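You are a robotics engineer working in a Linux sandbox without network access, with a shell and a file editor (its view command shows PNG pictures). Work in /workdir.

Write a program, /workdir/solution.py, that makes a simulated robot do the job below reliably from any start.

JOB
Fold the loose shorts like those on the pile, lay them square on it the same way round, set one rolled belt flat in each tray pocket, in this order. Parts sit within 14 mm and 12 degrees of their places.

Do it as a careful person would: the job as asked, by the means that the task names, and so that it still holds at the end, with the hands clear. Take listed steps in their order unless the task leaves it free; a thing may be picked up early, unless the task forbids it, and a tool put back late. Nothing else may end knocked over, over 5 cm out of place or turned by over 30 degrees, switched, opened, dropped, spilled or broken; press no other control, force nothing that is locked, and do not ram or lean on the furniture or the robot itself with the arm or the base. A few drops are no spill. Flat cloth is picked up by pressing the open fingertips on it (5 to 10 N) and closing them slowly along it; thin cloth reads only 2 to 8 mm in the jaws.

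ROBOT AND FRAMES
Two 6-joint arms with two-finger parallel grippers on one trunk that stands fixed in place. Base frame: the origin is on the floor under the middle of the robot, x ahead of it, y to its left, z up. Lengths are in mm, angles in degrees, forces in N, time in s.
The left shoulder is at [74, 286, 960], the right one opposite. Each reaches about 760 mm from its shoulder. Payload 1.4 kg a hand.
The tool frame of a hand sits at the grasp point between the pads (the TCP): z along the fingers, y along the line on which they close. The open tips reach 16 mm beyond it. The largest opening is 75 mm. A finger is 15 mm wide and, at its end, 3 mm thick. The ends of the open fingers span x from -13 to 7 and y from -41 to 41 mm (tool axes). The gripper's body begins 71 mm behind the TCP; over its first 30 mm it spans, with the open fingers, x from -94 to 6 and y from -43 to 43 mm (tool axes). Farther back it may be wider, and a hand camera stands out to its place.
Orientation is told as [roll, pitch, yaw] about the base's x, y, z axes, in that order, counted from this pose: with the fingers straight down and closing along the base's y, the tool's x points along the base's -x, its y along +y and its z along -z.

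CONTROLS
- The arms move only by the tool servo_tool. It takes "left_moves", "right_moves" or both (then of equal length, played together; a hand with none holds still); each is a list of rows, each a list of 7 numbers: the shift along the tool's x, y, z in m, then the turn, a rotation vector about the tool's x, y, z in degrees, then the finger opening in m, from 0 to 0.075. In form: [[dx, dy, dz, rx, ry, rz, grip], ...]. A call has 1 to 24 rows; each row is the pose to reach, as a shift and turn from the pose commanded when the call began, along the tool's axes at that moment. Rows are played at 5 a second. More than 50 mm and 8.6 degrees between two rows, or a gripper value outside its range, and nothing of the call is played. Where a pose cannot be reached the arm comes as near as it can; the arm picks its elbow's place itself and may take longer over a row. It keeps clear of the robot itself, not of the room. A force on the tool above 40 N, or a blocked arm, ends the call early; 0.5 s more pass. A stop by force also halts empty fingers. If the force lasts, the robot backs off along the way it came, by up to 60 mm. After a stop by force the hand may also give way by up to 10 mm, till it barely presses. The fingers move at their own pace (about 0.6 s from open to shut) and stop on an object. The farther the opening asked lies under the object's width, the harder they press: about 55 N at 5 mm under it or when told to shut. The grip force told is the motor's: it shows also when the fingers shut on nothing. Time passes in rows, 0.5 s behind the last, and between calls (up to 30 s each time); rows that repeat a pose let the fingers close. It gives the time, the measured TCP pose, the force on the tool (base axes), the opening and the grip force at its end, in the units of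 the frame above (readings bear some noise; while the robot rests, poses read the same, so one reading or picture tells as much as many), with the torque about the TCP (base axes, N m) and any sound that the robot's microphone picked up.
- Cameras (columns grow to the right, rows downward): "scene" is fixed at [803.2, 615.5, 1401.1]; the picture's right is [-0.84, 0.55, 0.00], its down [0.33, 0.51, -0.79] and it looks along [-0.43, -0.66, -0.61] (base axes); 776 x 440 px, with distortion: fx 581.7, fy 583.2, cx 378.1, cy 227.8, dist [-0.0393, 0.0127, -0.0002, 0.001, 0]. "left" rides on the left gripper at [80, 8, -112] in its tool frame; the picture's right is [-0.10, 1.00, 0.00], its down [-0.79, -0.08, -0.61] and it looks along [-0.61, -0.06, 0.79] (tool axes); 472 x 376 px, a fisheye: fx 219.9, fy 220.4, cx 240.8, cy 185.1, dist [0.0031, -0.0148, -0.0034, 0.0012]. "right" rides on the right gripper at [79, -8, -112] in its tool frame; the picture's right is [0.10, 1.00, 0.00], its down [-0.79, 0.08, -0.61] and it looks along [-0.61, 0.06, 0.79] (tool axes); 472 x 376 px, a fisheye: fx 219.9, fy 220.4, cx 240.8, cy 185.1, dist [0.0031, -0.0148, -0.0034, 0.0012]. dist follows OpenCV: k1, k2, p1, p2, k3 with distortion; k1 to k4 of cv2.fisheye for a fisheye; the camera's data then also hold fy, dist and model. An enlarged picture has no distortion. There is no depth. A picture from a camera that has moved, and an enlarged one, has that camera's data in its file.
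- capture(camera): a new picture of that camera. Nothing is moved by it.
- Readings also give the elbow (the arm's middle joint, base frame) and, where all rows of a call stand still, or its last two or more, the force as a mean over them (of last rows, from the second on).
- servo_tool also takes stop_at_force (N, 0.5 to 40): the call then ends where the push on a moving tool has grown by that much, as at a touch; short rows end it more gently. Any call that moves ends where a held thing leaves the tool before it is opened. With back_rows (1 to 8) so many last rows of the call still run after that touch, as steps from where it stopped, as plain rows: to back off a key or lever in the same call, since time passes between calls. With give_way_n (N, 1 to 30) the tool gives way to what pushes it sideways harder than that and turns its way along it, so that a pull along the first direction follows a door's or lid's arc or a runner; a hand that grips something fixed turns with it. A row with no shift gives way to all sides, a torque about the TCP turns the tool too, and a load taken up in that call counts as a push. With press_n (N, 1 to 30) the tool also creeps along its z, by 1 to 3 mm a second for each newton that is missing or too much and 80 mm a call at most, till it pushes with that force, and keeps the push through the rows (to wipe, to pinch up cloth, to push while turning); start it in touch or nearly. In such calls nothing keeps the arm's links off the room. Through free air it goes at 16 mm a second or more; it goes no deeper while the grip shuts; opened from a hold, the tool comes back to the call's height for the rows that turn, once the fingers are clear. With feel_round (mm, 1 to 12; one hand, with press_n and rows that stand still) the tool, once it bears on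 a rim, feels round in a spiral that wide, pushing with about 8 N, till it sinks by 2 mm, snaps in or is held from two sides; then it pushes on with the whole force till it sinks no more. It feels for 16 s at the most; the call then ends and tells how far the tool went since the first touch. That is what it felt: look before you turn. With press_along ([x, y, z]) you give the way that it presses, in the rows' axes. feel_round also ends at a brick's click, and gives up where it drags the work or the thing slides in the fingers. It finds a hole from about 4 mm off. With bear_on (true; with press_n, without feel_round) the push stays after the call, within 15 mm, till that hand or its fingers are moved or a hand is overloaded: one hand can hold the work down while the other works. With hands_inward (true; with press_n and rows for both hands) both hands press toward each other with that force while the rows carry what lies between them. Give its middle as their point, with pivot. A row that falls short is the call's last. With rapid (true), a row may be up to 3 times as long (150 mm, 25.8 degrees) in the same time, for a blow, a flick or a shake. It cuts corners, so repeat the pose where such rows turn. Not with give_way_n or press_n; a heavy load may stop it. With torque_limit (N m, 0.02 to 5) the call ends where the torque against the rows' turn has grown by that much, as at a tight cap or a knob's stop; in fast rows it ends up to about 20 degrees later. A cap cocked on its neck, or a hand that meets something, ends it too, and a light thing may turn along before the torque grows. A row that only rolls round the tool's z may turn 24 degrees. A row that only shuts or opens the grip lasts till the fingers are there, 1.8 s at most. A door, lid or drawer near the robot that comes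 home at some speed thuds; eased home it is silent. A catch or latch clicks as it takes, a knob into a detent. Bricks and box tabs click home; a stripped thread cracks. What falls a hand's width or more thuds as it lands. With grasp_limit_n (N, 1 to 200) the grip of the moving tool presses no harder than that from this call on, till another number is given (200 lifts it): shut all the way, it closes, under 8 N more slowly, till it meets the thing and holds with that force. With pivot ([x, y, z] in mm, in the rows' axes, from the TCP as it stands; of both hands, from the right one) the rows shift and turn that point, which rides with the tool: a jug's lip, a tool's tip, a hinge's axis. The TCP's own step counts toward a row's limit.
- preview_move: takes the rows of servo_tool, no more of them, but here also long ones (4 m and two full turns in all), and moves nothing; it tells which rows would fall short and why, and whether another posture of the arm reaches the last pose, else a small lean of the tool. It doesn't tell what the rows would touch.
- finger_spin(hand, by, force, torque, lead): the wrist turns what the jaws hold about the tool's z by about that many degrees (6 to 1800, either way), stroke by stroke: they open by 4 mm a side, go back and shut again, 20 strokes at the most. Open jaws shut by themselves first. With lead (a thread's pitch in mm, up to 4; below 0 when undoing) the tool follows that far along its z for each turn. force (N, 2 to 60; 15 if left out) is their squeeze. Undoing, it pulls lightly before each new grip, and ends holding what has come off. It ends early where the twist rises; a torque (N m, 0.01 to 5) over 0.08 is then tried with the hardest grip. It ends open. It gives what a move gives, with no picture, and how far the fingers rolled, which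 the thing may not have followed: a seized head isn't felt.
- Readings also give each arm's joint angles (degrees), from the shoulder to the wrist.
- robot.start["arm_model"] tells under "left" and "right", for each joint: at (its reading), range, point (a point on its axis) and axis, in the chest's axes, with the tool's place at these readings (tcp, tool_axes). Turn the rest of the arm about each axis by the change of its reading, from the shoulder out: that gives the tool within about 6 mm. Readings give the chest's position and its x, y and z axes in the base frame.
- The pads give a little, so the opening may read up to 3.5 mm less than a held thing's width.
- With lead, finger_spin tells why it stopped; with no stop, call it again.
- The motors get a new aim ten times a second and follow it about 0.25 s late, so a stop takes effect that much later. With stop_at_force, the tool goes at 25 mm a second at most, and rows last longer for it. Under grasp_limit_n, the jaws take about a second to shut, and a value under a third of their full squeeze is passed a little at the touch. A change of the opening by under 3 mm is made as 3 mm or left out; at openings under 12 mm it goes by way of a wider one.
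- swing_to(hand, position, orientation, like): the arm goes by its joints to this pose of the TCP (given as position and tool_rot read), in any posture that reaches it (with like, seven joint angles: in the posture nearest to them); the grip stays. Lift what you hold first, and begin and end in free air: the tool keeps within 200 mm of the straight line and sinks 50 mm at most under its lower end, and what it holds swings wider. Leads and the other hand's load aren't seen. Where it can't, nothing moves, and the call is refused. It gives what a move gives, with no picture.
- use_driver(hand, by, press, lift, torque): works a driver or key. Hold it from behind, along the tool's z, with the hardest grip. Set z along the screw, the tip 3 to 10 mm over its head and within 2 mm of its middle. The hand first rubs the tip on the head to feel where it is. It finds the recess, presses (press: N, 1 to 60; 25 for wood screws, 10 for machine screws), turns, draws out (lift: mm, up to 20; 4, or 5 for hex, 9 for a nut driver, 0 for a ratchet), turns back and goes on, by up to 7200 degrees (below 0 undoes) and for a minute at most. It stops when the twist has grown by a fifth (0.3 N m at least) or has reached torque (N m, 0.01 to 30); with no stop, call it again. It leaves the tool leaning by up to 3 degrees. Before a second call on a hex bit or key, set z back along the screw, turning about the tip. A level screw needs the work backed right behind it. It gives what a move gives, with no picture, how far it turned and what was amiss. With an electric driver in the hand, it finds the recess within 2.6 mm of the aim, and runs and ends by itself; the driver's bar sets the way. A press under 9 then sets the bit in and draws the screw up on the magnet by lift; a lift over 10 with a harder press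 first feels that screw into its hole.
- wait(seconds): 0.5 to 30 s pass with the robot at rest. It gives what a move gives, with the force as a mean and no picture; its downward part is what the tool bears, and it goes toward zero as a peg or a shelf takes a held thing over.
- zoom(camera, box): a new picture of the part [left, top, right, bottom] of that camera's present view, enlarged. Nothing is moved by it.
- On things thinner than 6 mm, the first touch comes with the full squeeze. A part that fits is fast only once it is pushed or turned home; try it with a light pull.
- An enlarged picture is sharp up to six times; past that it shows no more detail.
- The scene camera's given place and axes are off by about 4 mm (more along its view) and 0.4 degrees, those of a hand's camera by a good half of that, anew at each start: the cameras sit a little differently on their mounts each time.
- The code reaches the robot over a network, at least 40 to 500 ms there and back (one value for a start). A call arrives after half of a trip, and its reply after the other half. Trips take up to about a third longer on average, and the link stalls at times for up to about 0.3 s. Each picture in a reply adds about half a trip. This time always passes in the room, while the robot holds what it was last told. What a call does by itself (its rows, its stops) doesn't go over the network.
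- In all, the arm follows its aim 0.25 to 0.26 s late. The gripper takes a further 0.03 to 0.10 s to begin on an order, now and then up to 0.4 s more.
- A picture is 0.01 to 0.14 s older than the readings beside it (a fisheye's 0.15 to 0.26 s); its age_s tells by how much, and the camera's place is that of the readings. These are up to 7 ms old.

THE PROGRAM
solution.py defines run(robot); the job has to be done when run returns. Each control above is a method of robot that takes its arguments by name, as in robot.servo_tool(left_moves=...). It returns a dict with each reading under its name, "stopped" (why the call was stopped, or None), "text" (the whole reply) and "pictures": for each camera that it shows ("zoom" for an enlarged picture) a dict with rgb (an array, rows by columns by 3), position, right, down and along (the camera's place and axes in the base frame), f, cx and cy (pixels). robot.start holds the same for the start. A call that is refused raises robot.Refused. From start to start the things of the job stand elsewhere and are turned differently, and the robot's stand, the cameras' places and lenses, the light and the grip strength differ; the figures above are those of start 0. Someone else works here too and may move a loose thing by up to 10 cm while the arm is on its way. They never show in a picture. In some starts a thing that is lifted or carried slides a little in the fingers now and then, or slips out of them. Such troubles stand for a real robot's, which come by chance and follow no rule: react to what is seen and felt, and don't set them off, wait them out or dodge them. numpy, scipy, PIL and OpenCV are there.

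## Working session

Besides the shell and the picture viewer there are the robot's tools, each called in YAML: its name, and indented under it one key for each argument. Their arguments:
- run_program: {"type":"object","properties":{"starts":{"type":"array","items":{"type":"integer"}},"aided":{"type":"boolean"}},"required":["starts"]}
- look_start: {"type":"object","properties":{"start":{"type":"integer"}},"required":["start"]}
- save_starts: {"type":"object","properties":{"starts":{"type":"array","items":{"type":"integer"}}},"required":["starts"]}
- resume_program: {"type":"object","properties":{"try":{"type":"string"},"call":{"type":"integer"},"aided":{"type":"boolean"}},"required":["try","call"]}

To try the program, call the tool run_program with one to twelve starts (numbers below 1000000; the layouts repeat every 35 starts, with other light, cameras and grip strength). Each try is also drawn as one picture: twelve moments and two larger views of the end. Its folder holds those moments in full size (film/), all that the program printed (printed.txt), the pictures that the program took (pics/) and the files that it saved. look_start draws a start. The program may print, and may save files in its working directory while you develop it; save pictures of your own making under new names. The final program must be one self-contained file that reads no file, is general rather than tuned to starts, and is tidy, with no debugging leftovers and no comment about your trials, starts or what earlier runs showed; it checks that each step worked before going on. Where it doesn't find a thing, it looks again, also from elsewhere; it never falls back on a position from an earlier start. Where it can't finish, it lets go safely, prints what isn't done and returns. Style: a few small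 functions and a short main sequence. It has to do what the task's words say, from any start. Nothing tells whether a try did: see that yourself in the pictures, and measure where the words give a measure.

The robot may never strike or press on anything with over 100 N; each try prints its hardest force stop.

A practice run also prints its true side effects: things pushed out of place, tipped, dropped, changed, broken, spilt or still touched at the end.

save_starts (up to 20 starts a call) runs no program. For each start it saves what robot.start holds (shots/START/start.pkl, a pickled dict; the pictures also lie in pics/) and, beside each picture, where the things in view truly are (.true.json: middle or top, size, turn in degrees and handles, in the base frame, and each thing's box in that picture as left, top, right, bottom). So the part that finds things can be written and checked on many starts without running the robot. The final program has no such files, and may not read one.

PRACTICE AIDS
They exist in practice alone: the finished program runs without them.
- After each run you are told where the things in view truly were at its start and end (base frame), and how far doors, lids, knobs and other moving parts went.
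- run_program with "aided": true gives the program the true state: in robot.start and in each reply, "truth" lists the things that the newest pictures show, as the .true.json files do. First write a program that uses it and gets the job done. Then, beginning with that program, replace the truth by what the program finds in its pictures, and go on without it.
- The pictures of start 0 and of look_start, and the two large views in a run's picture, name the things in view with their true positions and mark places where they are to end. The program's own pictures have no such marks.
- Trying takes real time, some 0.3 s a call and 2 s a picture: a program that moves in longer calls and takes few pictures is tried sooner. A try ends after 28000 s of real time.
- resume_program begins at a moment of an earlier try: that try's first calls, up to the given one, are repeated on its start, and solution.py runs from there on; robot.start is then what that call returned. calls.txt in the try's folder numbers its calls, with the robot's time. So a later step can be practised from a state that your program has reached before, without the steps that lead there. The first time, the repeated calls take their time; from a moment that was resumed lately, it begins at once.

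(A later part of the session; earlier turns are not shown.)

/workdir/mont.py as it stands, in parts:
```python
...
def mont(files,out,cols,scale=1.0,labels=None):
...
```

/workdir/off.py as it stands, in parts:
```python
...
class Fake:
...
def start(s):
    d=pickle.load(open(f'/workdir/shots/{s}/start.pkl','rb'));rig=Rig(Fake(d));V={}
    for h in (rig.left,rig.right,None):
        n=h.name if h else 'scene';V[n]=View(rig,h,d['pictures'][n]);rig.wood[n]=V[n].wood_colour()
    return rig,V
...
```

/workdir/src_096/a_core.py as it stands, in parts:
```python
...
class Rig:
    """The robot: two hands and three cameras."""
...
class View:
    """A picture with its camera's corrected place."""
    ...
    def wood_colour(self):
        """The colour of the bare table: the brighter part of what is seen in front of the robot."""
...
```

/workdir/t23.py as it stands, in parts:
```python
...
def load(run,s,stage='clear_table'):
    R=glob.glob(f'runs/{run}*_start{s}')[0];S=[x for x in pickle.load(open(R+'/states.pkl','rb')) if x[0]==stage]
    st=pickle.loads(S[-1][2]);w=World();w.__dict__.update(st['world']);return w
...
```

run_program:
  starts: [210,212,217,218,220,221,223,225,227,229,232,239]

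```text
start 210: the program ran to its end; ended at 665 s after 489 calls; force stops 0; side effects: none; picture: runs/097_start210/film.png
truly, at the start (base frame, mm): blue work shorts middle [502.0, 260.0, 773.0], its own corners (two of the hem, then the upper outer ends) [[454.0, 252.0, 741.0], [507.0, 150.0, 741.0], [611.0, 182.0, 747.0], [585.0, 304.0, 742.0]], the middle of its top edge [557.0, 205.0, 741.0], 18% lying open; orange tray middle [664.0, -195.0, 751.0], turned 157.0 degrees; rolled belt middle [431.0, -27.0, 758.0], turned 160.0 degrees; rolled belt middle [360.0, -319.0, 758.0], turned 90.0 degrees; rolled belt middle [483.0, -180.0, 758.0], turned -83.0 degrees; rolled belt middle [498.0, -279.0, 758.0], turned -80.0 degrees; clip body middle [370.0, -410.0, 759.0], turned -86.0 degrees; clip body middle [455.0, -414.0, 759.0], turned -97.0 degrees; clip body middle [540.0, -418.0, 759.0], turned -81.0 degrees; lot tag middle [615.0, -410.0, 759.0], turned -82.0 degrees
truly, at the end (base frame, mm): blue work shorts middle [494.0, 603.0, 783.0], its own corners (two of the hem, then the upper outer ends) [[577.0, 426.0, 784.0], [544.0, 412.0, 785.0], [608.0, 572.0, 828.0], [601.0, 560.0, 780.0]], the middle of its top edge [628.0, 723.0, 782.0], 30% lying open; orange tray middle [666.0, -193.0, 751.0], turned 157.0 degrees; rolled belt middle [713.0, -171.0, 762.0], turned 134.0 degrees; rolled belt middle [617.0, -213.0, 762.0], turned 103.0 degrees; rolled belt middle [646.0, -141.0, 762.0], turned -87.0 degrees; rolled belt middle [684.0, -240.0, 762.0], turned -77.0 degrees; clip body middle [370.0, -410.0, 759.0], turned -86.0 degrees; clip body middle [455.0, -414.0, 759.0], turned -97.0 degrees; clip body middle [540.0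, -418.0, 759.0], turned -81.0 degrees; folded work shorts middle [502.0, 572.0, 764.0], turned -95.0 degrees; looped wire rope middle [380.0, -715.0, 759.0], turned -90.0 degrees; lot tag middle [615.0, -410.0, 759.0], turned -82.0 degrees; rope rest middle [380.0, -700.0, 747.0], turned -90.0 degrees

start 212: the program ran to its end; ended at 740 s after 509 calls; force stops 0; side effects: none; picture: runs/097_start212/film.png
truly, at the start (base frame, mm): blue work shorts middle [331.0, 276.0, 773.0], its own corners (two of the hem, then the upper outer ends) [[285.0, 292.0, 741.0], [285.0, 177.0, 741.0], [392.0, 156.0, 747.0], [425.0, 278.0, 742.0]], the middle of its top edge [354.0, 202.0, 741.0], 18% lying open; orange tray middle [600.0, 76.0, 751.0], turned -22.0 degrees; rolled belt middle [284.0, -268.0, 758.0], turned -61.0 degrees; rolled belt middle [427.0, -108.0, 758.0], turned -57.0 degrees; rolled belt middle [430.0, 30.0, 758.0], turned 175.0 degrees; rolled belt middle [310.0, 85.0, 758.0], turned 119.0 degrees; clip body middle [220.0, -360.0, 759.0], turned -86.0 degrees; clip body middle [305.0, -364.0, 759.0], turned -97.0 degrees; clip body middle [390.0, -368.0, 759.0], turned -81.0 degrees; lot tag middle [465.0, -360.0, 759.0], turned -82.0 degrees
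truly, at the end (base frame, mm): blue work shorts middle [402.0, 675.0, 784.0], its own corners (two of the hem, then the upper outer ends) [[505.0, 536.0, 766.0], [467.0, 514.0, 784.0], [534.0, 624.0, 801.0], [512.0, 622.0, 778.0]], the middle of its top edge [539.0, 782.0, 766.0], 30% lying open; orange tray middle [602.0, 70.0, 751.0], turned -23.0 degrees; rolled belt middle [554.0, 53.0, 762.0], turned -39.0 degrees; rolled belt middle [621.0, 22.0, 762.0], turned -59.0 degrees; rolled belt middle [583.0, 120.0, 762.0], turned 167.0 degrees; rolled belt middle [654.0, 89.0, 762.0], turned 92.0 degrees; clip body middle [390.0, -368.0, 759.0], turned -81.0 degrees; clip body middle [305.0, -364.0, 759.0], turned -97.0 degrees; lot tag middle [465.0, -360.0, 759.0], turned -82.0 degrees; folded work shorts middle [391.0, 665.0, 764.0], turned -85.0 degrees; clip body middle [220.0, -360.0, 759.0], turned -86.0 degrees; folded work shorts middle [385.0, 655.0, 748.0], turned -87.0 degrees; looped wire rope middle [230.0, -665.0, 759.0], turned -90.0 degrees; rope rest middle [230.0, -650.0, 747.0], turned -90.0 degrees; leaflet middle [639.0, -650.0, 873.0], turned -90.0 degrees

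start 217: the program ran to its end; ended at 820 s after 520 calls; force stops 0; side effects: none; picture: runs/097_start217/film.png
truly, at the start (base frame, mm): blue work shorts middle [488.0, 158.0, 773.0], its own corners (two of the hem, then the upper outer ends) [[441.0, 169.0, 741.0], [451.0, 54.0, 741.0], [560.0, 44.0, 747.0], [581.0, 168.0, 742.0]], the middle of its top edge [518.0, 86.0, 741.0], 18% lying open; orange tray middle [680.0, -228.0, 751.0], turned 126.0 degrees; rolled belt middle [377.0, -166.0, 758.0], turned -28.0 degrees; rolled belt middle [342.0, -361.0, 758.0], turned -56.0 degrees; rolled belt middle [575.0, -41.0, 758.0], turned 134.0 degrees; rolled belt middle [510.0, -334.0, 758.0], turned -78.0 degrees; clip body middle [320.0, -460.0, 759.0], turned -86.0 degrees; clip body middle [405.0, -464.0, 759.0], turned -97.0 degrees; clip body middle [490.0, -468.0, 759.0], turned -81.0 degrees; lot tag middle [565.0, -460.0, 759.0], turned -82.0 degrees
truly, at the end (base frame, mm): blue work shorts middle [470.0, 605.0, 783.0], its own corners (two of the hem, then the upper outer ends) [[583.0, 462.0, 775.0], [541.0, 434.0, 780.0], [609.0, 610.0, 820.0], [593.0, 587.0, 774.0]], the middle of its top edge [587.0, 763.0, 779.0], 32% lying open; orange tray middle [677.0, -229.0, 751.0], turned 125.0 degrees; rolled belt middle [685.0, -178.0, 762.0], turned -42.0 degrees; rolled belt middle [666.0, -281.0, 762.0], turned -47.0 degrees; rolled belt middle [727.0, -236.0, 762.0], turned 112.0 degrees; rolled belt middle [623.0, -221.0, 762.0], turned -72.0 degrees; clip body middle [320.0, -460.0, 759.0], turned -86.0 degrees; clip body middle [405.0, -464.0, 759.0], turned -97.0 degrees; clip body middle [490.0, -468.0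, 759.0], turned -81.0 degrees; folded work shorts middle [485.0, 584.0, 764.0], turned -81.0 degrees; lot tag middle [565.0, -460.0, 759.0], turned -82.0 degrees; looped wire rope middle [330.0, -765.0, 759.0], turned -90.0 degrees

start 218: the program ran to its end; ended at 635 s after 498 calls; force stops 0; side effects: none; picture: runs/097_start218/film.png
truly, at the start (base frame, mm): blue work shorts middle [517.0, 260.0, 773.0], its own corners (two of the hem, then the upper outer ends) [[471.0, 275.0, 741.0], [473.0, 160.0, 741.0], [580.0, 141.0, 747.0], [611.0, 263.0, 742.0]], the middle of its top edge [541.0, 186.0, 741.0], 18% lying open; orange tray middle [596.0, -174.0, 751.0], turned 155.0 degrees; rolled belt middle [428.0, -244.0, 758.0], turned 82.0 degrees; rolled belt middle [323.0, -264.0, 758.0], turned -14.0 degrees; rolled belt middle [327.0, -2.0, 758.0], turned -37.0 degrees; rolled belt middle [432.0, 82.0, 758.0], turned -152.0 degrees; clip body middle [320.0, -360.0, 759.0], turned -86.0 degrees; clip body middle [405.0, -364.0, 759.0], turned -97.0 degrees; clip body middle [490.0, -368.0, 759.0], turned -81.0 degrees; lot tag middle [565.0, -360.0, 759.0], turned -82.0 degrees
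truly, at the end (base frame, mm): blue work shorts middle [520.0, 714.0, 783.0], its own corners (two of the hem, then the upper outer ends) [[641.0, 589.0, 774.0], [589.0, 549.0, 779.0], [659.0, 691.0, 821.0], [642.0, 685.0, 778.0]], the middle of its top edge [648.0, 851.0, 783.0], 31% lying open; orange tray middle [599.0, -170.0, 751.0], turned 156.0 degrees; rolled belt middle [551.0, -188.0, 762.0], turned 85.0 degrees; rolled belt middle [580.0, -120.0, 762.0], turned -8.0 degrees; rolled belt middle [615.0, -216.0, 762.0], turned -76.0 degrees; rolled belt middle [647.0, -152.0, 762.0], turned 176.0 degrees; clip body middle [320.0, -360.0, 759.0], turned -86.0 degrees; clip body middle [405.0, -364.0, 759.0], turned -97.0 degrees; clip body middle [490.0, -368.0, 759.0], turned -81.0 degrees; looped wire rope middle [330.0, -665.0, 759.0], turned -90.0 degrees; rope rest middle [330.0, -650.0, 747.0], turned -90.0 degrees; lot tag middle [565.0, -360.0, 759.0], turned -82.0 degrees; folded work shorts middle [538.0, 701.0, 764.0], turned -75.0 degrees

start 220: the program ran to its end; ended at 673 s after 488 calls; force stops 0; side effects: none; picture: runs/097_start220/film.png
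truly, at the start (base frame, mm): blue work shorts middle [437.0, 167.0, 773.0], its own corners (two of the hem, then the upper outer ends) [[389.0, 164.0, 741.0], [433.0, 58.0, 741.0], [539.0, 80.0, 747.0], [523.0, 205.0, 742.0]], the middle of its top edge [487.0, 108.0, 741.0], 18% lying open; orange tray middle [614.0, -135.0, 751.0], turned -95.0 degrees; rolled belt middle [306.0, 24.0, 758.0], turned -107.0 degrees; rolled belt middle [260.0, -297.0, 758.0], turned 46.0 degrees; rolled belt middle [292.0, -119.0, 758.0], turned 105.0 degrees; rolled belt middle [464.0, -262.0, 758.0], turned -137.0 degrees; clip body middle [355.0, -414.0, 759.0], turned -97.0 degrees; clip body middle [270.0, -410.0, 759.0], turned -86.0 degrees; clip body middle [440.0, -418.0, 759.0], turned -81.0 degrees; lot tag middle [515.0, -410.0, 759.0], turned -82.0 degrees
truly, at the end (base frame, mm): blue work shorts middle [497.0, 702.0, 784.0], its own corners (two of the hem, then the upper outer ends) [[555.0, 544.0, 782.0], [528.0, 524.0, 784.0], [625.0, 642.0, 815.0], [638.0, 639.0, 795.0]], the middle of its top edge [657.0, 813.0, 778.0], 31% lying open; orange tray middle [616.0, -135.0, 751.0], turned -95.0 degrees; rolled belt middle [655.0, -104.0, 762.0], turned -142.0 degrees; rolled belt middle [573.0, -167.0, 762.0], turned 147.0 degrees; rolled belt middle [583.0, -94.0, 762.0], turned 87.0 degrees; rolled belt middle [648.0, -175.0, 762.0], turned -131.0 degrees; clip body middle [355.0, -414.0, 759.0], turned -97.0 degrees; clip body middle [440.0, -418.0, 759.0], turned -81.0 degrees; clip body middle [270.0, -410.0, 759.0], turned -86.0 degrees; lot tag middle [515.0, -410.0, 759.0], turned -82.0 degrees; looped wire rope middle [280.0, -715.0, 759.0],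 turned -90.0 degrees; folded work shorts middle [518.0, 679.0, 764.0], turned -91.0 degrees; rope rest middle [280.0, -700.0, 747.0], turned -90.0 degrees

start 221: the program ran to its end; ended at 760 s after 505 calls; force stops 0; side effects: none; picture: runs/097_start221/film.png
truly, at the start (base frame, mm): blue work shorts middle [479.0, 314.0, 773.0], its own corners (two of the hem, then the upper outer ends) [[432.0, 324.0, 741.0], [443.0, 210.0, 741.0], [551.0, 201.0, 747.0], [572.0, 325.0, 742.0]], the middle of its top edge [509.0, 242.0, 741.0], 18% lying open; orange tray middle [674.0, 34.0, 751.0], turned 38.0 degrees; rolled belt middle [409.0, -151.0, 758.0], turned 107.0 degrees; rolled belt middle [336.0, -44.0, 758.0], turned 172.0 degrees; rolled belt middle [543.0, -214.0, 758.0], turned -138.0 degrees; rolled belt middle [355.0, -257.0, 758.0], turned 41.0 degrees; clip body middle [320.0, -360.0, 759.0], turned -86.0 degrees; looped wire rope middle [330.0, -665.0, 759.0], turned -90.0 degrees; clip body middle [405.0, -364.0, 759.0], turned -97.0 degrees; rope rest middle [330.0, -650.0, 747.0], turned -90.0 degrees; clip body middle [490.0, -368.0, 759.0], turned -81.0 degrees; lot tag middle [565.0, -360.0, 759.0], turned -82.0 degrees
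truly, at the end (base frame, mm): blue work shorts middle [463.0, 672.0, 782.0], its own corners (two of the hem, then the upper outer ends) [[493.0, 574.0, 781.0], [532.0, 524.0, 781.0], [583.0, 685.0, 817.0], [644.0, 690.0, 765.0]], the middle of its top edge [584.0, 836.0, 781.0], 33% lying open; orange tray middle [671.0, 31.0, 751.0], turned 37.0 degrees; rolled belt middle [676.0, 83.0, 762.0], turned 115.0 degrees; rolled belt middle [661.0, -20.0, 762.0], turned 152.0 degrees; rolled belt middle [718.0, 25.0, 762.0], turned -122.0 degrees; rolled belt middle [619.0, 39.0, 762.0], turned 64.0 degrees; clip body middle [405.0, -364.0, 759.0], turned -97.0 degrees; clip body middle [320.0, -360.0, 759.0], turned -86.0 degrees; clip body middle [490.0, -368.0, 759.0], turned -81.0 degrees; looped wire rope middle [330.0, -665.0, 759.0], turned -90.0 degrees; lot tag middle [565.0, -360.0, 759.0], turned -82.0 degrees; folded work shorts middle [478.0, 658.0, 764.0], turned -81.0 degrees; rope rest middle [330.0, -650.0, 747.0], turned -90.0 degrees; folded work shorts middle [474.0, 650.0, 748.0], turned -84.0 degrees
Not done: folding and stacking the shorts (the shorts do not lie square on the pile).

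start 223: the program ran to its end; ended at 717 s after 568 calls; force stops 0; side effects: none; picture: runs/097_start223/film.png
truly, at the start (base frame, mm): blue work shorts middle [450.0, 246.0, 773.0], its own corners (two of the hem, then the upper outer ends) [[408.0, 271.0, 741.0], [383.0, 159.0, 741.0], [483.0, 116.0, 747.0], [542.0, 228.0, 742.0]], the middle of its top edge [456.0, 169.0, 741.0], 18% lying open; orange tray middle [579.0, -93.0, 751.0], turned 10.0 degrees; rolled belt middle [419.0, -195.0, 758.0], turned -61.0 degrees; rolled belt middle [395.0, -308.0, 758.0], turned -45.0 degrees; rolled belt middle [378.0, 27.0, 758.0], turned 177.0 degrees; rolled belt middle [521.0, -307.0, 758.0], turned -119.0 degrees; clip body middle [370.0, -410.0, 759.0], turned -86.0 degrees; looped wire rope middle [380.0, -715.0, 759.0], turned -90.0 degrees; clip body middle [455.0, -414.0, 759.0], turned -97.0 degrees; rope rest middle [380.0, -700.0, 747.0], turned -90.0 degrees; clip body middle [540.0, -418.0, 759.0], turned -81.0 degrees
truly, at the end (base frame, mm): blue work shorts middle [599.0, 659.0, 784.0], its own corners (two of the hem, then the upper outer ends) [[673.0, 492.0, 786.0], [625.0, 474.0, 772.0], [716.0, 591.0, 805.0], [682.0, 612.0, 777.0]], the middle of its top edge [752.0, 766.0, 775.0], 30% lying open; orange tray middle [579.0, -89.0, 751.0], turned 10.0 degrees; rolled belt middle [624.0, -118.0, 762.0], turned -59.0 degrees; rolled belt middle [547.0, -134.0, 762.0], turned -25.0 degrees; rolled belt middle [541.0, -53.0, 762.0], turned 157.0 degrees; rolled belt middle [611.0, -45.0, 762.0], turned -93.0 degrees; clip body middle [370.0, -410.0, 759.0], turned -86.0 degrees; clip body middle [455.0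, -414.0, 759.0], turned -97.0 degrees; clip body middle [540.0, -418.0, 759.0], turned -81.0 degrees; looped wire rope middle [380.0, -715.0, 759.0], turned -90.0 degrees; lot tag middle [615.0, -410.0, 759.0], turned -82.0 degrees; rope rest middle [380.0, -700.0, 747.0], turned -90.0 degrees

start 225: the program ran to its end; ended at 720 s after 538 calls; force stops 0; side effects: none; picture: runs/097_start225/film.png
truly, at the start (base frame, mm): blue work shorts middle [442.0, 362.0, 773.0], its own corners (two of the hem, then the upper outer ends) [[394.0, 359.0, 741.0], [438.0, 253.0, 741.0], [544.0, 275.0, 747.0], [528.0, 400.0, 742.0]], the middle of its top edge [492.0, 303.0, 741.0], 18% lying open; orange tray middle [711.0, 2.0, 751.0], turned 65.0 degrees; rolled belt middle [361.0, 126.0, 758.0], turned 77.0 degrees; rolled belt middle [326.0, -63.0, 758.0], turned 50.0 degrees; rolled belt middle [469.0, 34.0, 758.0], turned -165.0 degrees; rolled belt middle [516.0, -161.0, 758.0], turned 143.0 degrees; clip body middle [270.0, -310.0, 759.0], turned -86.0 degrees; clip body middle [355.0, -314.0, 759.0], turned -97.0 degrees; looped wire rope middle [280.0, -615.0, 759.0], turned -90.0 degrees; rope rest middle [280.0, -600.0, 747.0], turned -90.0 degrees; clip body middle [440.0, -318.0, 759.0], turned -81.0 degrees; lot tag middle [515.0, -310.0, 759.0], turned -82.0 degrees
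truly, at the end (base frame, mm): blue work shorts middle [475.0, 801.0, 785.0], its own corners (two of the hem, then the upper outer ends) [[584.0, 658.0, 781.0], [539.0, 636.0, 773.0], [596.0, 808.0, 821.0], [590.0, 753.0, 777.0]], the middle of its top edge [611.0, 915.0, 773.0], 30% lying open; orange tray middle [711.0, -7.0, 751.0], turned 61.0 degrees; rolled belt middle [723.0, -58.0, 762.0], turned 29.0 degrees; rolled belt middle [661.0, -24.0, 762.0], turned 18.0 degrees; rolled belt middle [758.0, 3.0, 762.0], turned 167.0 degrees; rolled belt middle [696.0, 42.0, 762.0], turned 150.0 degrees; clip body middle [355.0, -314.0, 759.0], turned -97.0 degrees; clip body middle [440.0, -318.0, 759.0], turned -81.0 degrees; looped wire rope middle [280.0, -615.0, 759.0], turned -90.0 degrees; clip body middle [270.0, -310.0, 759.0], turned -86.0 degrees; lot tag middle [515.0, -310.0, 759.0], turned -82.0 degrees; rope rest middle [280.0, -600.0, 747.0], turned -90.0 degrees; leaflet middle [691.0, -600.0, 873.0], turned -91.0 degrees; folded work shorts middle [472.0, 776.0, 764.0], turned -92.0 degrees

start 227: the program ran to its end; ended at 863 s after 533 calls; force stops 0; side effects: none; picture: runs/097_start227/film.png
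truly, at the start (base frame, mm): blue work shorts middle [416.0, 258.0, 773.0], its own corners (two of the hem, then the upper outer ends) [[371.0, 276.0, 741.0], [363.0, 162.0, 741.0], [468.0, 134.0, 747.0], [510.0, 252.0, 742.0]], the middle of its top edge [434.0, 182.0, 741.0], 18% lying open; orange tray middle [724.0, -49.0, 751.0], turned 15.0 degrees; rolled belt middle [321.0, 72.0, 758.0], turned -80.0 degrees; rolled belt middle [312.0, -195.0, 758.0], turned 72.0 degrees; rolled belt middle [543.0, -31.0, 758.0], turned -60.0 degrees; rolled belt middle [416.0, -244.0, 758.0], turned 104.0 degrees; clip body middle [320.0, -360.0, 759.0], turned -86.0 degrees; clip body middle [405.0, -364.0, 759.0], turned -97.0 degrees; clip body middle [490.0, -368.0, 759.0], turned -81.0 degrees; lot tag middle [565.0, -360.0, 759.0], turned -82.0 degrees
truly, at the end (base frame, mm): blue work shorts middle [514.0, 718.0, 784.0], its own corners (two of the hem, then the upper outer ends) [[569.0, 545.0, 779.0], [518.0, 525.0, 784.0], [621.0, 637.0, 810.0], [606.0, 682.0, 777.0]], the middle of its top edge [675.0, 809.0, 781.0], 31% lying open; orange tray middle [716.0, -48.0, 751.0], turned 15.0 degrees; rolled belt middle [762.0, -72.0, 762.0], turned -116.0 degrees; rolled belt middle [668.0, -22.0, 762.0], turned 76.0 degrees; rolled belt middle [742.0, -1.0, 762.0], turned -58.0 degrees; rolled belt middle [691.0, -93.0, 762.0], turned 113.0 degrees; clip body middle [405.0, -364.0, 759.0], turned -97.0 degrees; clip body middle [320.0, -360.0, 759.0], turned -86.0 degrees; clip body middle [490.0, -368.0, 759.0], turned -81.0 degrees; looped wire rope middle [330.0, -665.0, 759.0], turned -90.0 degrees; lot tag middle [565.0, -360.0, 759.0], turned -82.0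 degrees; rope rest middle [330.0, -650.0, 747.0], turned -90.0 degrees; folded work shorts middle [532.0, 689.0, 764.0], turned -101.0 degrees

start 229: the program ran to its end; ended at 677 s after 462 calls; force stops 0; side effects: none; picture: runs/097_start229/film.png
truly, at the start (base frame, mm): blue work shorts middle [412.0, 277.0, 773.0], its own corners (two of the hem, then the upper outer ends) [[364.0, 281.0, 741.0], [392.0, 169.0, 741.0], [500.0, 176.0, 747.0], [503.0, 301.0, 742.0]], the middle of its top edge [452.0, 211.0, 741.0], 18% lying open; orange tray middle [605.0, -24.0, 751.0], turned 45.0 degrees; rolled belt middle [336.0, -3.0, 758.0], turned -141.0 degrees; rolled belt middle [253.0, -312.0, 758.0], turned -19.0 degrees; rolled belt middle [403.0, -312.0, 758.0], turned 44.0 degrees; rolled belt middle [306.0, -187.0, 758.0], turned -95.0 degrees; clip body middle [270.0, -410.0, 759.0], turned -86.0 degrees; clip body middle [355.0, -414.0, 759.0], turned -97.0 degrees; clip body middle [440.0, -418.0, 759.0], turned -81.0 degrees; lot tag middle [515.0, -410.0, 759.0], turned -82.0 degrees
truly, at the end (base frame, mm): blue work shorts middle [497.0, 643.0, 784.0], its own corners (two of the hem, then the upper outer ends) [[606.0, 497.0, 778.0], [567.0, 475.0, 786.0], [628.0, 623.0, 806.0], [637.0, 601.0, 794.0]], the middle of its top edge [616.0, 780.0, 773.0], 31% lying open; orange tray middle [610.0, -21.0, 751.0], turned 46.0 degrees; rolled belt middle [662.0, -21.0, 762.0], turned -163.0 degrees; rolled belt middle [559.0, -25.0, 762.0], turned 103.0 degrees; rolled belt middle [610.0, -77.0, 762.0], turned 69.0 degrees; rolled belt middle [610.0, 31.0, 762.0], turned -134.0 degrees; clip body middle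 [355.0, -414.0, 759.0], turned -97.0 degrees; clip body middle [440.0, -418.0, 759.0], turned -81.0 degrees; clip body middle [270.0, -410.0, 759.0], turned -86.0 degrees; lot tag middle [516.0, -412.0, 759.0], turned -84.0 degrees; folded work shorts middle [510.0, 621.0, 764.0], turned -80.0 degrees; folded work shorts middle [507.0, 614.0, 748.0], turned -82.0 degrees; looped wire rope middle [280.0, -715.0, 759.0], turned -90.0 degrees; rope rest middle [280.0, -700.0, 747.0], turned -90.0 degrees

start 232: the program ran to its end; ended at 531 s after 407 calls; force stops 0; side effects: none; picture: runs/097_start232/film.png
truly, at the start (base frame, mm): blue work shorts middle [482.0, 320.0, 773.0], its own corners (two of the hem, then the upper outer ends) [[436.0, 336.0, 741.0], [435.0, 221.0, 741.0], [541.0, 200.0, 747.0], [576.0, 320.0, 742.0]], the middle of its top edge [504.0, 246.0, 741.0], 18% lying open; orange tray middle [642.0, -19.0, 751.0], turned 121.0 degrees; rolled belt middle [483.0, 75.0, 758.0], turned -176.0 degrees; rolled belt middle [491.0, -180.0, 758.0], turned 99.0 degrees; rolled belt middle [252.0, 149.0, 758.0], turned 76.0 degrees; rolled belt middle [316.0, -206.0, 758.0], turned 19.0 degrees; clip body middle [270.0, -310.0, 759.0], turned -86.0 degrees; clip body middle [355.0, -314.0, 759.0], turned -97.0 degrees; looped wire rope middle [280.0, -615.0, 759.0], turned -90.0 degrees; rope rest middle [280.0, -600.0, 747.0], turned -90.0 degrees; clip body middle [440.0, -318.0, 759.0], turned -81.0 degrees; lot tag middle [515.0, -310.0, 759.0], turned -82.0 degrees
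truly, at the end (base frame, mm): blue work shorts middle [600.0, 26.0, 750.0], its own corners (two of the hem, then the upper outer ends) [[362.0, 34.0, 753.0], [466.0, -130.0, 742.0], [715.0, -60.0, 751.0], [725.0, 293.0, 746.0]], the middle of its top edge [701.0, 123.0, 741.0], 47% lying open; orange tray middle [632.0, -17.0, 765.0], turned 120.0 degrees; rolled belt middle [516.0, -588.0, 758.0], turned 106.0 degrees; rolled belt middle [514.0, -507.0, 758.0], turned 57.0 degrees; rolled belt middle [706.0, -160.0, 758.0], turned 19.0 degrees; rolled belt middle [522.0, -424.0, 758.0], turned -18.0 degrees; clip body middle [355.0, -314.0, 759.0], turned -97.0 degrees; clip body middle [440.0, -318.0, 759.0], turned -81.0 degrees; looped wire rope middle [280.0, -615.0, 759.0], turned -90.0 degrees; clip body middle [270.0, -310.0, 759.0], turned -86.0 degrees; lot tag middle [515.0, -310.0, 759.0], turned -82.0 degrees; rope rest middle [280.0, -600.0, 747.0], turned -90.0 degrees; folded work shorts middle [405.0, 736.0, 764.0], turned -78.0 degrees; folded work shorts middle [403.0, 730.0, 748.0], turned -80.0 degrees; leaflet middle [689.0, -600.0, 873.0], turned -90.0 degrees
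Not done: folding and stacking the shorts (the shorts do not lie flat).
Not done: filling the tray (the tray could not be moved).

start 239: the program ran to its end; ended at 787 s after 527 calls; force stops 0; side effects: none; picture: runs/097_start239/film.png
truly, at the start (base frame, mm): blue work shorts middle [398.0, 303.0, 773.0], its own corners (two of the hem, then the upper outer ends) [[350.0, 300.0, 741.0], [393.0, 194.0, 741.0], [499.0, 215.0, 747.0], [485.0, 340.0, 742.0]], the middle of its top edge [447.0, 243.0, 741.0], 18% lying open; orange tray middle [592.0, -219.0, 751.0], turned 131.0 degrees; rolled belt middle [396.0, 69.0, 758.0], turned 76.0 degrees; rolled belt middle [380.0, -262.0, 758.0], turned -166.0 degrees; rolled belt middle [316.0, -114.0, 758.0], turned -81.0 degrees; rolled belt middle [512.0, -6.0, 758.0], turned 97.0 degrees; clip body middle [320.0, -360.0, 759.0], turned -86.0 degrees; looped wire rope middle [330.0, -665.0, 759.0], turned -90.0 degrees; clip body middle [405.0, -364.0, 759.0], turned -97.0 degrees; rope rest middle [330.0, -650.0, 747.0], turned -90.0 degrees; clip body middle [490.0, -368.0, 759.0], turned -81.0 degrees; lot tag middle [565.0, -360.0, 759.0], turned -82.0 degrees
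truly, at the end (base frame, mm): blue work shorts middle [524.0, 634.0, 783.0], its own corners (two of the hem, then the upper outer ends) [[567.0, 458.0, 780.0], [526.0, 448.0, 774.0], [623.0, 542.0, 816.0], [612.0, 561.0, 777.0]], the middle of its top edge [695.0, 704.0, 776.0], 30% lying open; orange tray middle [599.0, -217.0, 751.0], turned 132.0 degrees; rolled belt middle [599.0, -165.0, 762.0], turned 43.0 degrees; rolled belt middle [595.0, -270.0, 762.0], turned -169.0 degrees; rolled belt middle [546.0, -213.0, 762.0], turned -119.0 degrees; rolled belt middle [651.0, -218.0, 762.0], turned 73.0 degrees; clip body middle [320.0, -360.0, 759.0], turned -86.0 degrees; clip body middle [405.0, -364.0, 759.0], turned -97.0 degrees; clip body middle [490.0, -368.0, 759.0], turned -81.0 degrees; looped wire rope middle [330.0, -665.0, 759.0], turned -90.0 degrees; lot tag middle [565.0, -360.0, 759.0], turned -82.0 degrees; rope rest middle [330.0, -650.0, 747.0], turned -90.0 degrees; folded work shorts middle [540.0, 618.0, 764.0], turned -100.0 degrees; folded work shorts middle [535.0, 615.0, 748.0], turned -103.0 degrees
```

```bash
cd /workdir; cp solution.py final_097.py; ls runs/097_start232/pics | wc -l; ls runs/097_start232/pics | tr '\n' ' '; head -5 runs/097_start232/calls.txt; cat runs/097_start232/pics/$(ls runs/097_start232/pics | grep json | tail -1)
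```

```text
136
000_left.json 000_left.png 000_right.json 000_right.png 000_scene.json 000_scene.png 007_scene.json 007_scene.png 010_right.json 010_right.png 014_right.json 014_right.png 017_right.json 017_right.png 021_right.json 021_right.png 025_right.json 025_right.png 029_right.json 029_right.png 032_right.json 032_right.png 036_right.json 036_right.png 039_right.json 039_right.png 043_right.json 043_right.png 046_right.json 046_right.png 052_left.json 052_left.png 056_left.json 056_left.png 059_left.json 059_left.png 063_left.json 063_left.png 066_left.json 066_left.png 070_left.json 070_left.png 073_left.json 073_left.png 077_left.json 077_left.png 080_left.json 080_left.png 084_left.json 084_left.png 087_left.json 087_left.png 093_right.json 093_right.png 097_right.json 097_right.png 103_scene.json 103_scene.png 106_left.json 106_left.png 110_left.json 110_left.png 113_left.json 113_left.png 117_right.json 117_right.png 120_right.json 120_right.png 137_right.json 137_right.png 140_right.json 140_right.png 144_right.json 144_right.png 160_right.json 160_right.png 163_right.json 163_right.png 166_right.json 166_right.png 186_right.json 186_right.png 189_right.json 189_right.png 192_right.json 192_right.png 208_right.json 208_right.png 211_right.json 211_right.png 214_right.json 214_right.png 231_right.json 231_right.png 234_right.json 234_right.png 238_right.json 238_right.png 256_right.json 256_right.png 266_left.json 266_left.png 271_left.json 271_left.png 287_right.json 287_right.png 305_left.json 305_left.png 307_right.json 307_right.png 314_right.json 314_right.png 318_right.json 318_right.png 338_right.json 338_right.png 341_right.json 341_right.png 344_right.json 344_right.png 363_right.json 363_right.png 366_right.json 366_right.png 384_right.json 384_right.png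 387_right.json 387_right.png 406_right.json 406_right.png 409_right.json 409_right.png 429_right.json 429_right.png 432_right.json 432_right.png 1 1.4 s servo_tool
2 2.2 s servo_tool
3 3.7 s swing_to
4 4.8 s swing_to
5 6.0 s wait
{"position": [487.1, -103.7, 879.2], "right": [-0.5525, 0.8321, -0.048], "down": [0.1694, 0.1684, 0.971], "along": [0.8161, 0.5284, -0.234], "f": 219.9, "cx": 240.8, "cy": 185.1, "fy": 220.4, "dist": [0.0031, -0.0148, -0.0034, 0.0012], "model": "fisheye", "age_s": 0.192}
```

View /workdir/runs/097_start232/film.png

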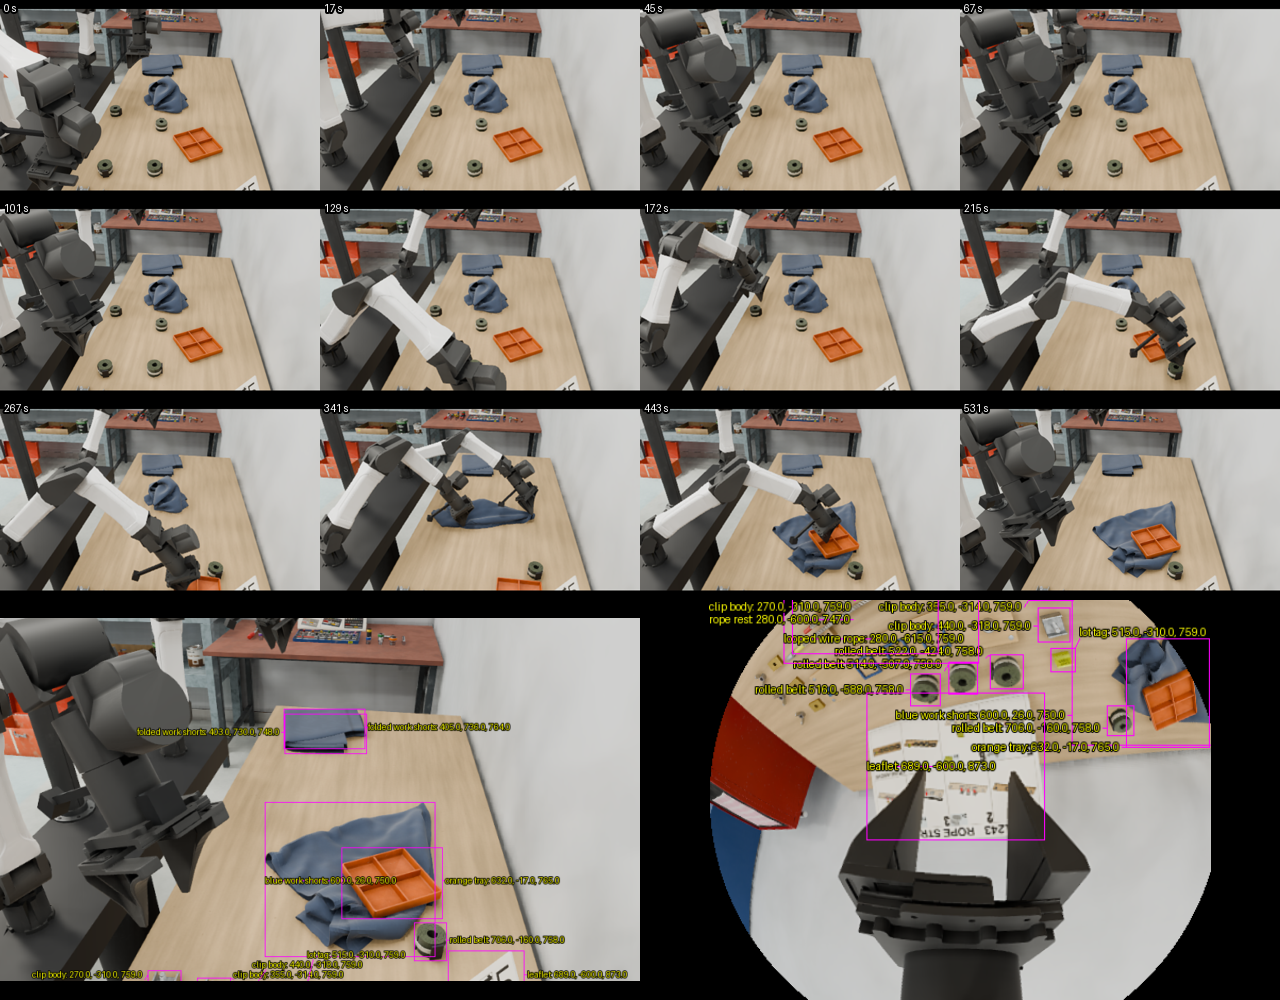

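View /workdir/runs/097_start221/film.png

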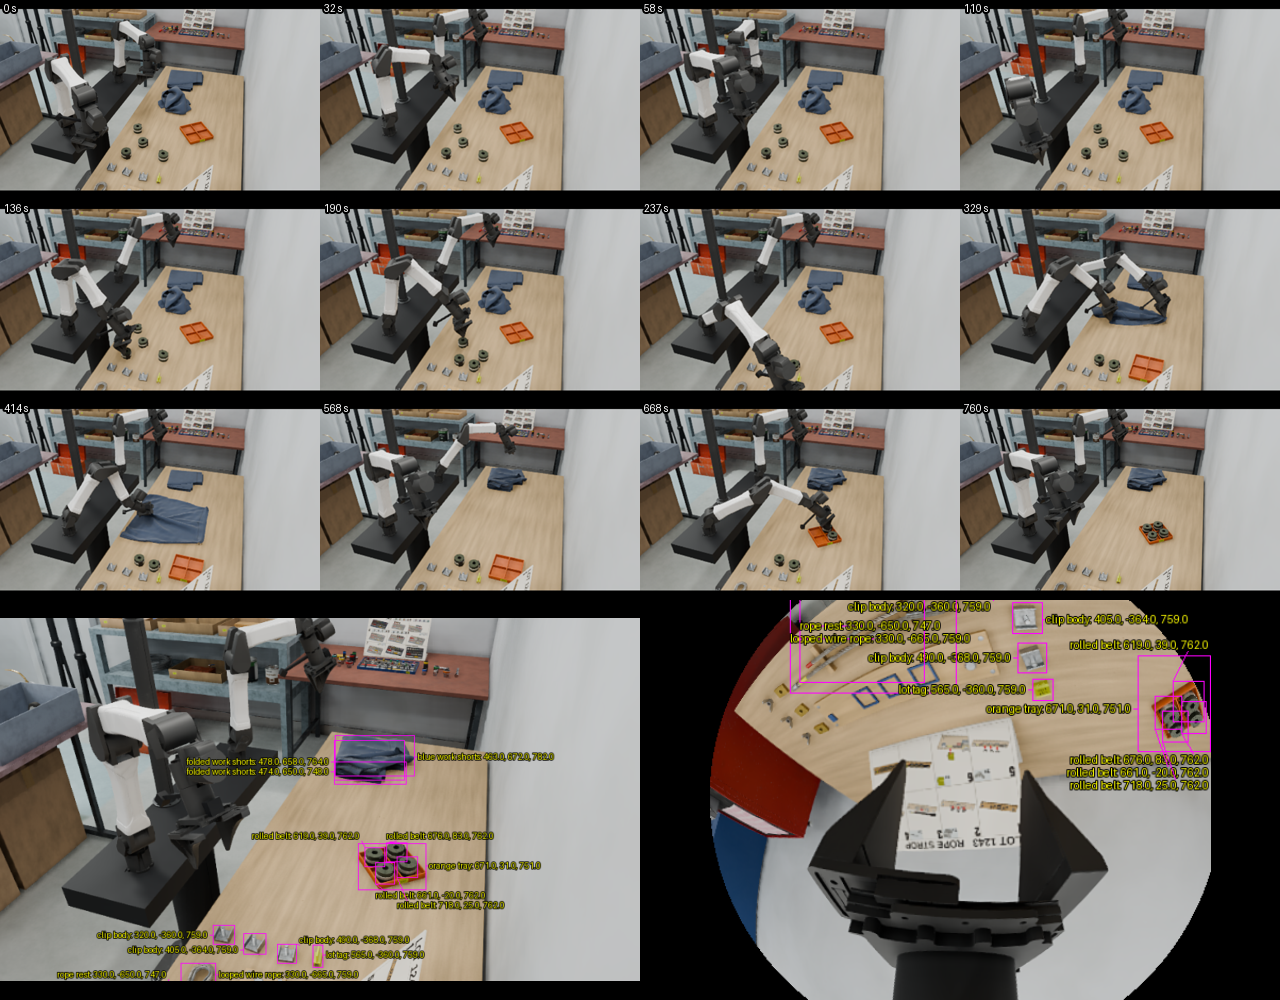

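```bash
cd /workdir; cat ov.py mont.py; ls runs/097_start221/pics | grep png | tr '\n' ' '; ls runs/097_start232/film; sed -n 285,312p runs/097_start232/calls.txt
```

```text
from off import *
def ortho(vs,box,cell,z=745,grid=50,org=(0,0),pts=True):
    G=Grid(box[:2],box[2:],cell);acc=np.zeros((*G.x.shape,3));W=np.full(G.x.shape,1e-30)
    for v in vs:
        px=v.pixels(np.dstack([G.x,G.y,0*G.x+z])).astype(np.float32)
        im=cv2.remap(v.rgb[...,::-1].copy(),px,None,cv2.INTER_CUBIC)/np.exp(v.rig.wood[v.name][::-1])*[150,180,205]
        w=v.clear(px)*(500/np.hypot(np.hypot(G.x-v.eye[0],G.y-v.eye[1]),v.eye[2]-z))**16;acc+=im*w[...,None];W+=w
    im=np.clip(255*(np.maximum(acc/W[...,None],0)/255)**.7,0,255).astype(np.uint8)
    if grid:
        for x in np.arange(-1500,1500,grid):
            for y in np.arange(-1500,1500,grid): cv2.circle(im,tuple(map(int,G.cells(np.array([x+org[0],y+org[1]])))),2 if x==y==0 else 1,(255,255,255) if x%100==0==y%100 else (0,0,0),-1)
    for v in vs[-1:] if pts else []:
        for t in v.truth or []:
            for k,q in enumerate(t.get('own_corners',[])): cv2.circle(im,tuple(map(int,G.cells(np.array(q)))),2,[(0,0,255),(0,255,0),(0,255,255),(255,0,255)][k],-1)
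    return im[::-1,::-1].copy()
import sys,cv2,numpy as np
def mont(files,out,cols,scale=1.0,labels=None):
    ims=[cv2.imread(f) if isinstance(f,str) else f for f in files]
    h=max(i.shape[0] for i in ims);w=max(i.shape[1] for i in ims)
    rows=(len(ims)+cols-1)//cols
    M=np.zeros((rows*h,cols*w,3),np.uint8)
    for k,i in enumerate(ims):
        i=i.copy()
        l=labels[k] if labels else (files[k][-30:] if isinstance(files[k],str) else str(k))
        cv2.putText(i,l,(3,14),0,0.45,(0,255,255),1)
        M[k//cols*h:k//cols*h+i.shape[0],k%cols*w:k%cols*w+i.shape[1]]=i
    if scale!=1: M=cv2.resize(M,None,fx=scale,fy=scale,interpolation=cv2.INTER_AREA if scale<1 else cv2.INTER_CUBIC)
    cv2.imwrite(out,M)
if __name__=='__main__':
    mont(sys.argv[4:],sys.argv[1],int(sys.argv[2]),float(sys.argv[3]))
000_left.png 000_right.png 000_scene.png 007_scene.png 010_right.png 014_right.png 017_right.png 021_right.png 024_right.png 028_right.png 031_right.png 035_right.png 038_right.png 042_right.png 045_right.png 051_left.png 055_left.png 058_left.png 062_left.png 065_left.png 069_left.png 072_left.png 076_left.png 079_left.png 083_left.png 086_left.png 092_right.png 096_right.png 102_scene.png 105_left.png 109_left.png 112_left.png 116_right.png 119_right.png 137_right.png 140_right.png 144_right.png 160_right.png 163_right.png 167_right.png 182_right.png 186_right.png 189_right.png 206_right.png 209_right.png 212_right.png 229_right.png 239_left.png 244_left.png 260_right.png 278_left.png 280_right.png 288_left.png 328_left.png 330_right.png 354_left.png 359_left.png 364_left.png 369_left.png 383_right.png 389_right.png 394_right.png 399_right.png 414_left.png 419_left.png 428_right.png 431_right.png 447_right.png 450_right.png 453_right.png 456_right.png 470_right.png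 473_right.png 476_right.png 492_right.png 495_right.png 498_right.png 512_right.png 516_right.png 519_right.png 532_right.png 535_right.png 538_right.png 552_right.png 00_0s.png
01_17s.png
02_45s.png
03_67s.png
04_101s.png
05_129s.png
06_172s.png
07_215s.png
08_267s.png
09_341s.png
10_443s.png
11_531s.png
285 384.4 s servo_tool
286 385.7 s servo_tool
287 386.9 s servo_tool
288 388.2 s servo_tool
289 390.5 s servo_tool
290 391.5 s servo_tool
291 392.6 s servo_tool
292 393.7 s servo_tool
293 395.2 s servo_tool
294 396.4 s servo_tool
295 397.6 s servo_tool
296 398.8 s servo_tool
297 400.7 s servo_tool
298 401.9 s wait
299 402.1 s capture
300 403.2 s servo_tool
301 404.4 s wait
302 404.5 s capture
303 406.7 s servo_tool
304 407.9 s wait
305 408.1 s capture
306 409.4 s servo_tool
307 410.5 s servo_tool
308 411.6 s servo_tool
309 413.1 s servo_tool
310 414.3 s servo_tool
311 415.4 s servo_tool
312 416.7 s servo_tool
```

```bash
cd /workdir; cat > fv.py <<'EOF'
# views of a final run (uncalibrated)
from ov import *
def fviews(run,s):
    R=f'runs/{run}_start{s}/pics';rig=Rig(Fake(pickle.load(open(f'shots/{s%35}/start.pkl','rb'))));V={}
    for f in sorted(glob.glob(R+'/*.png')):
        n,c=f.split('/')[-1][:-4].split('_');p=json.load(open(f[:-3]+'json'));p['rgb']=cv2.imread(f)[...,::-1].copy()
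        h={'left':rig.left,'right':rig.right,'scene':None}[c]
        if h: h.width=0
        v=View(rig,h,p);v.truth=None;v.n=int(n)
        if int(n)>0:
            if c not in rig.wood: rig.wood[c]=v.wood_colour()
            V[int(n)]=v
    return rig,V
if __name__=='__main__':
    ims=[];lab=[]
    for a in sys.argv[4:]:
        run,s,ns=a.split(':');rig,V=fviews(run,int(s))
        for n in ns.split(','): ims.append(V[int(n)].rgb[...,::-1]);lab.append(f'{s} {n}')
    mont(ims,sys.argv[1],int(sys.argv[2]),float(sys.argv[3]),lab)
EOF
python3 fv.py v/a.png 4 1 097:232:266,287,305,307 097:221:260,278,280,288,328,330,364,369,414,419
```

```text
(no output)
```

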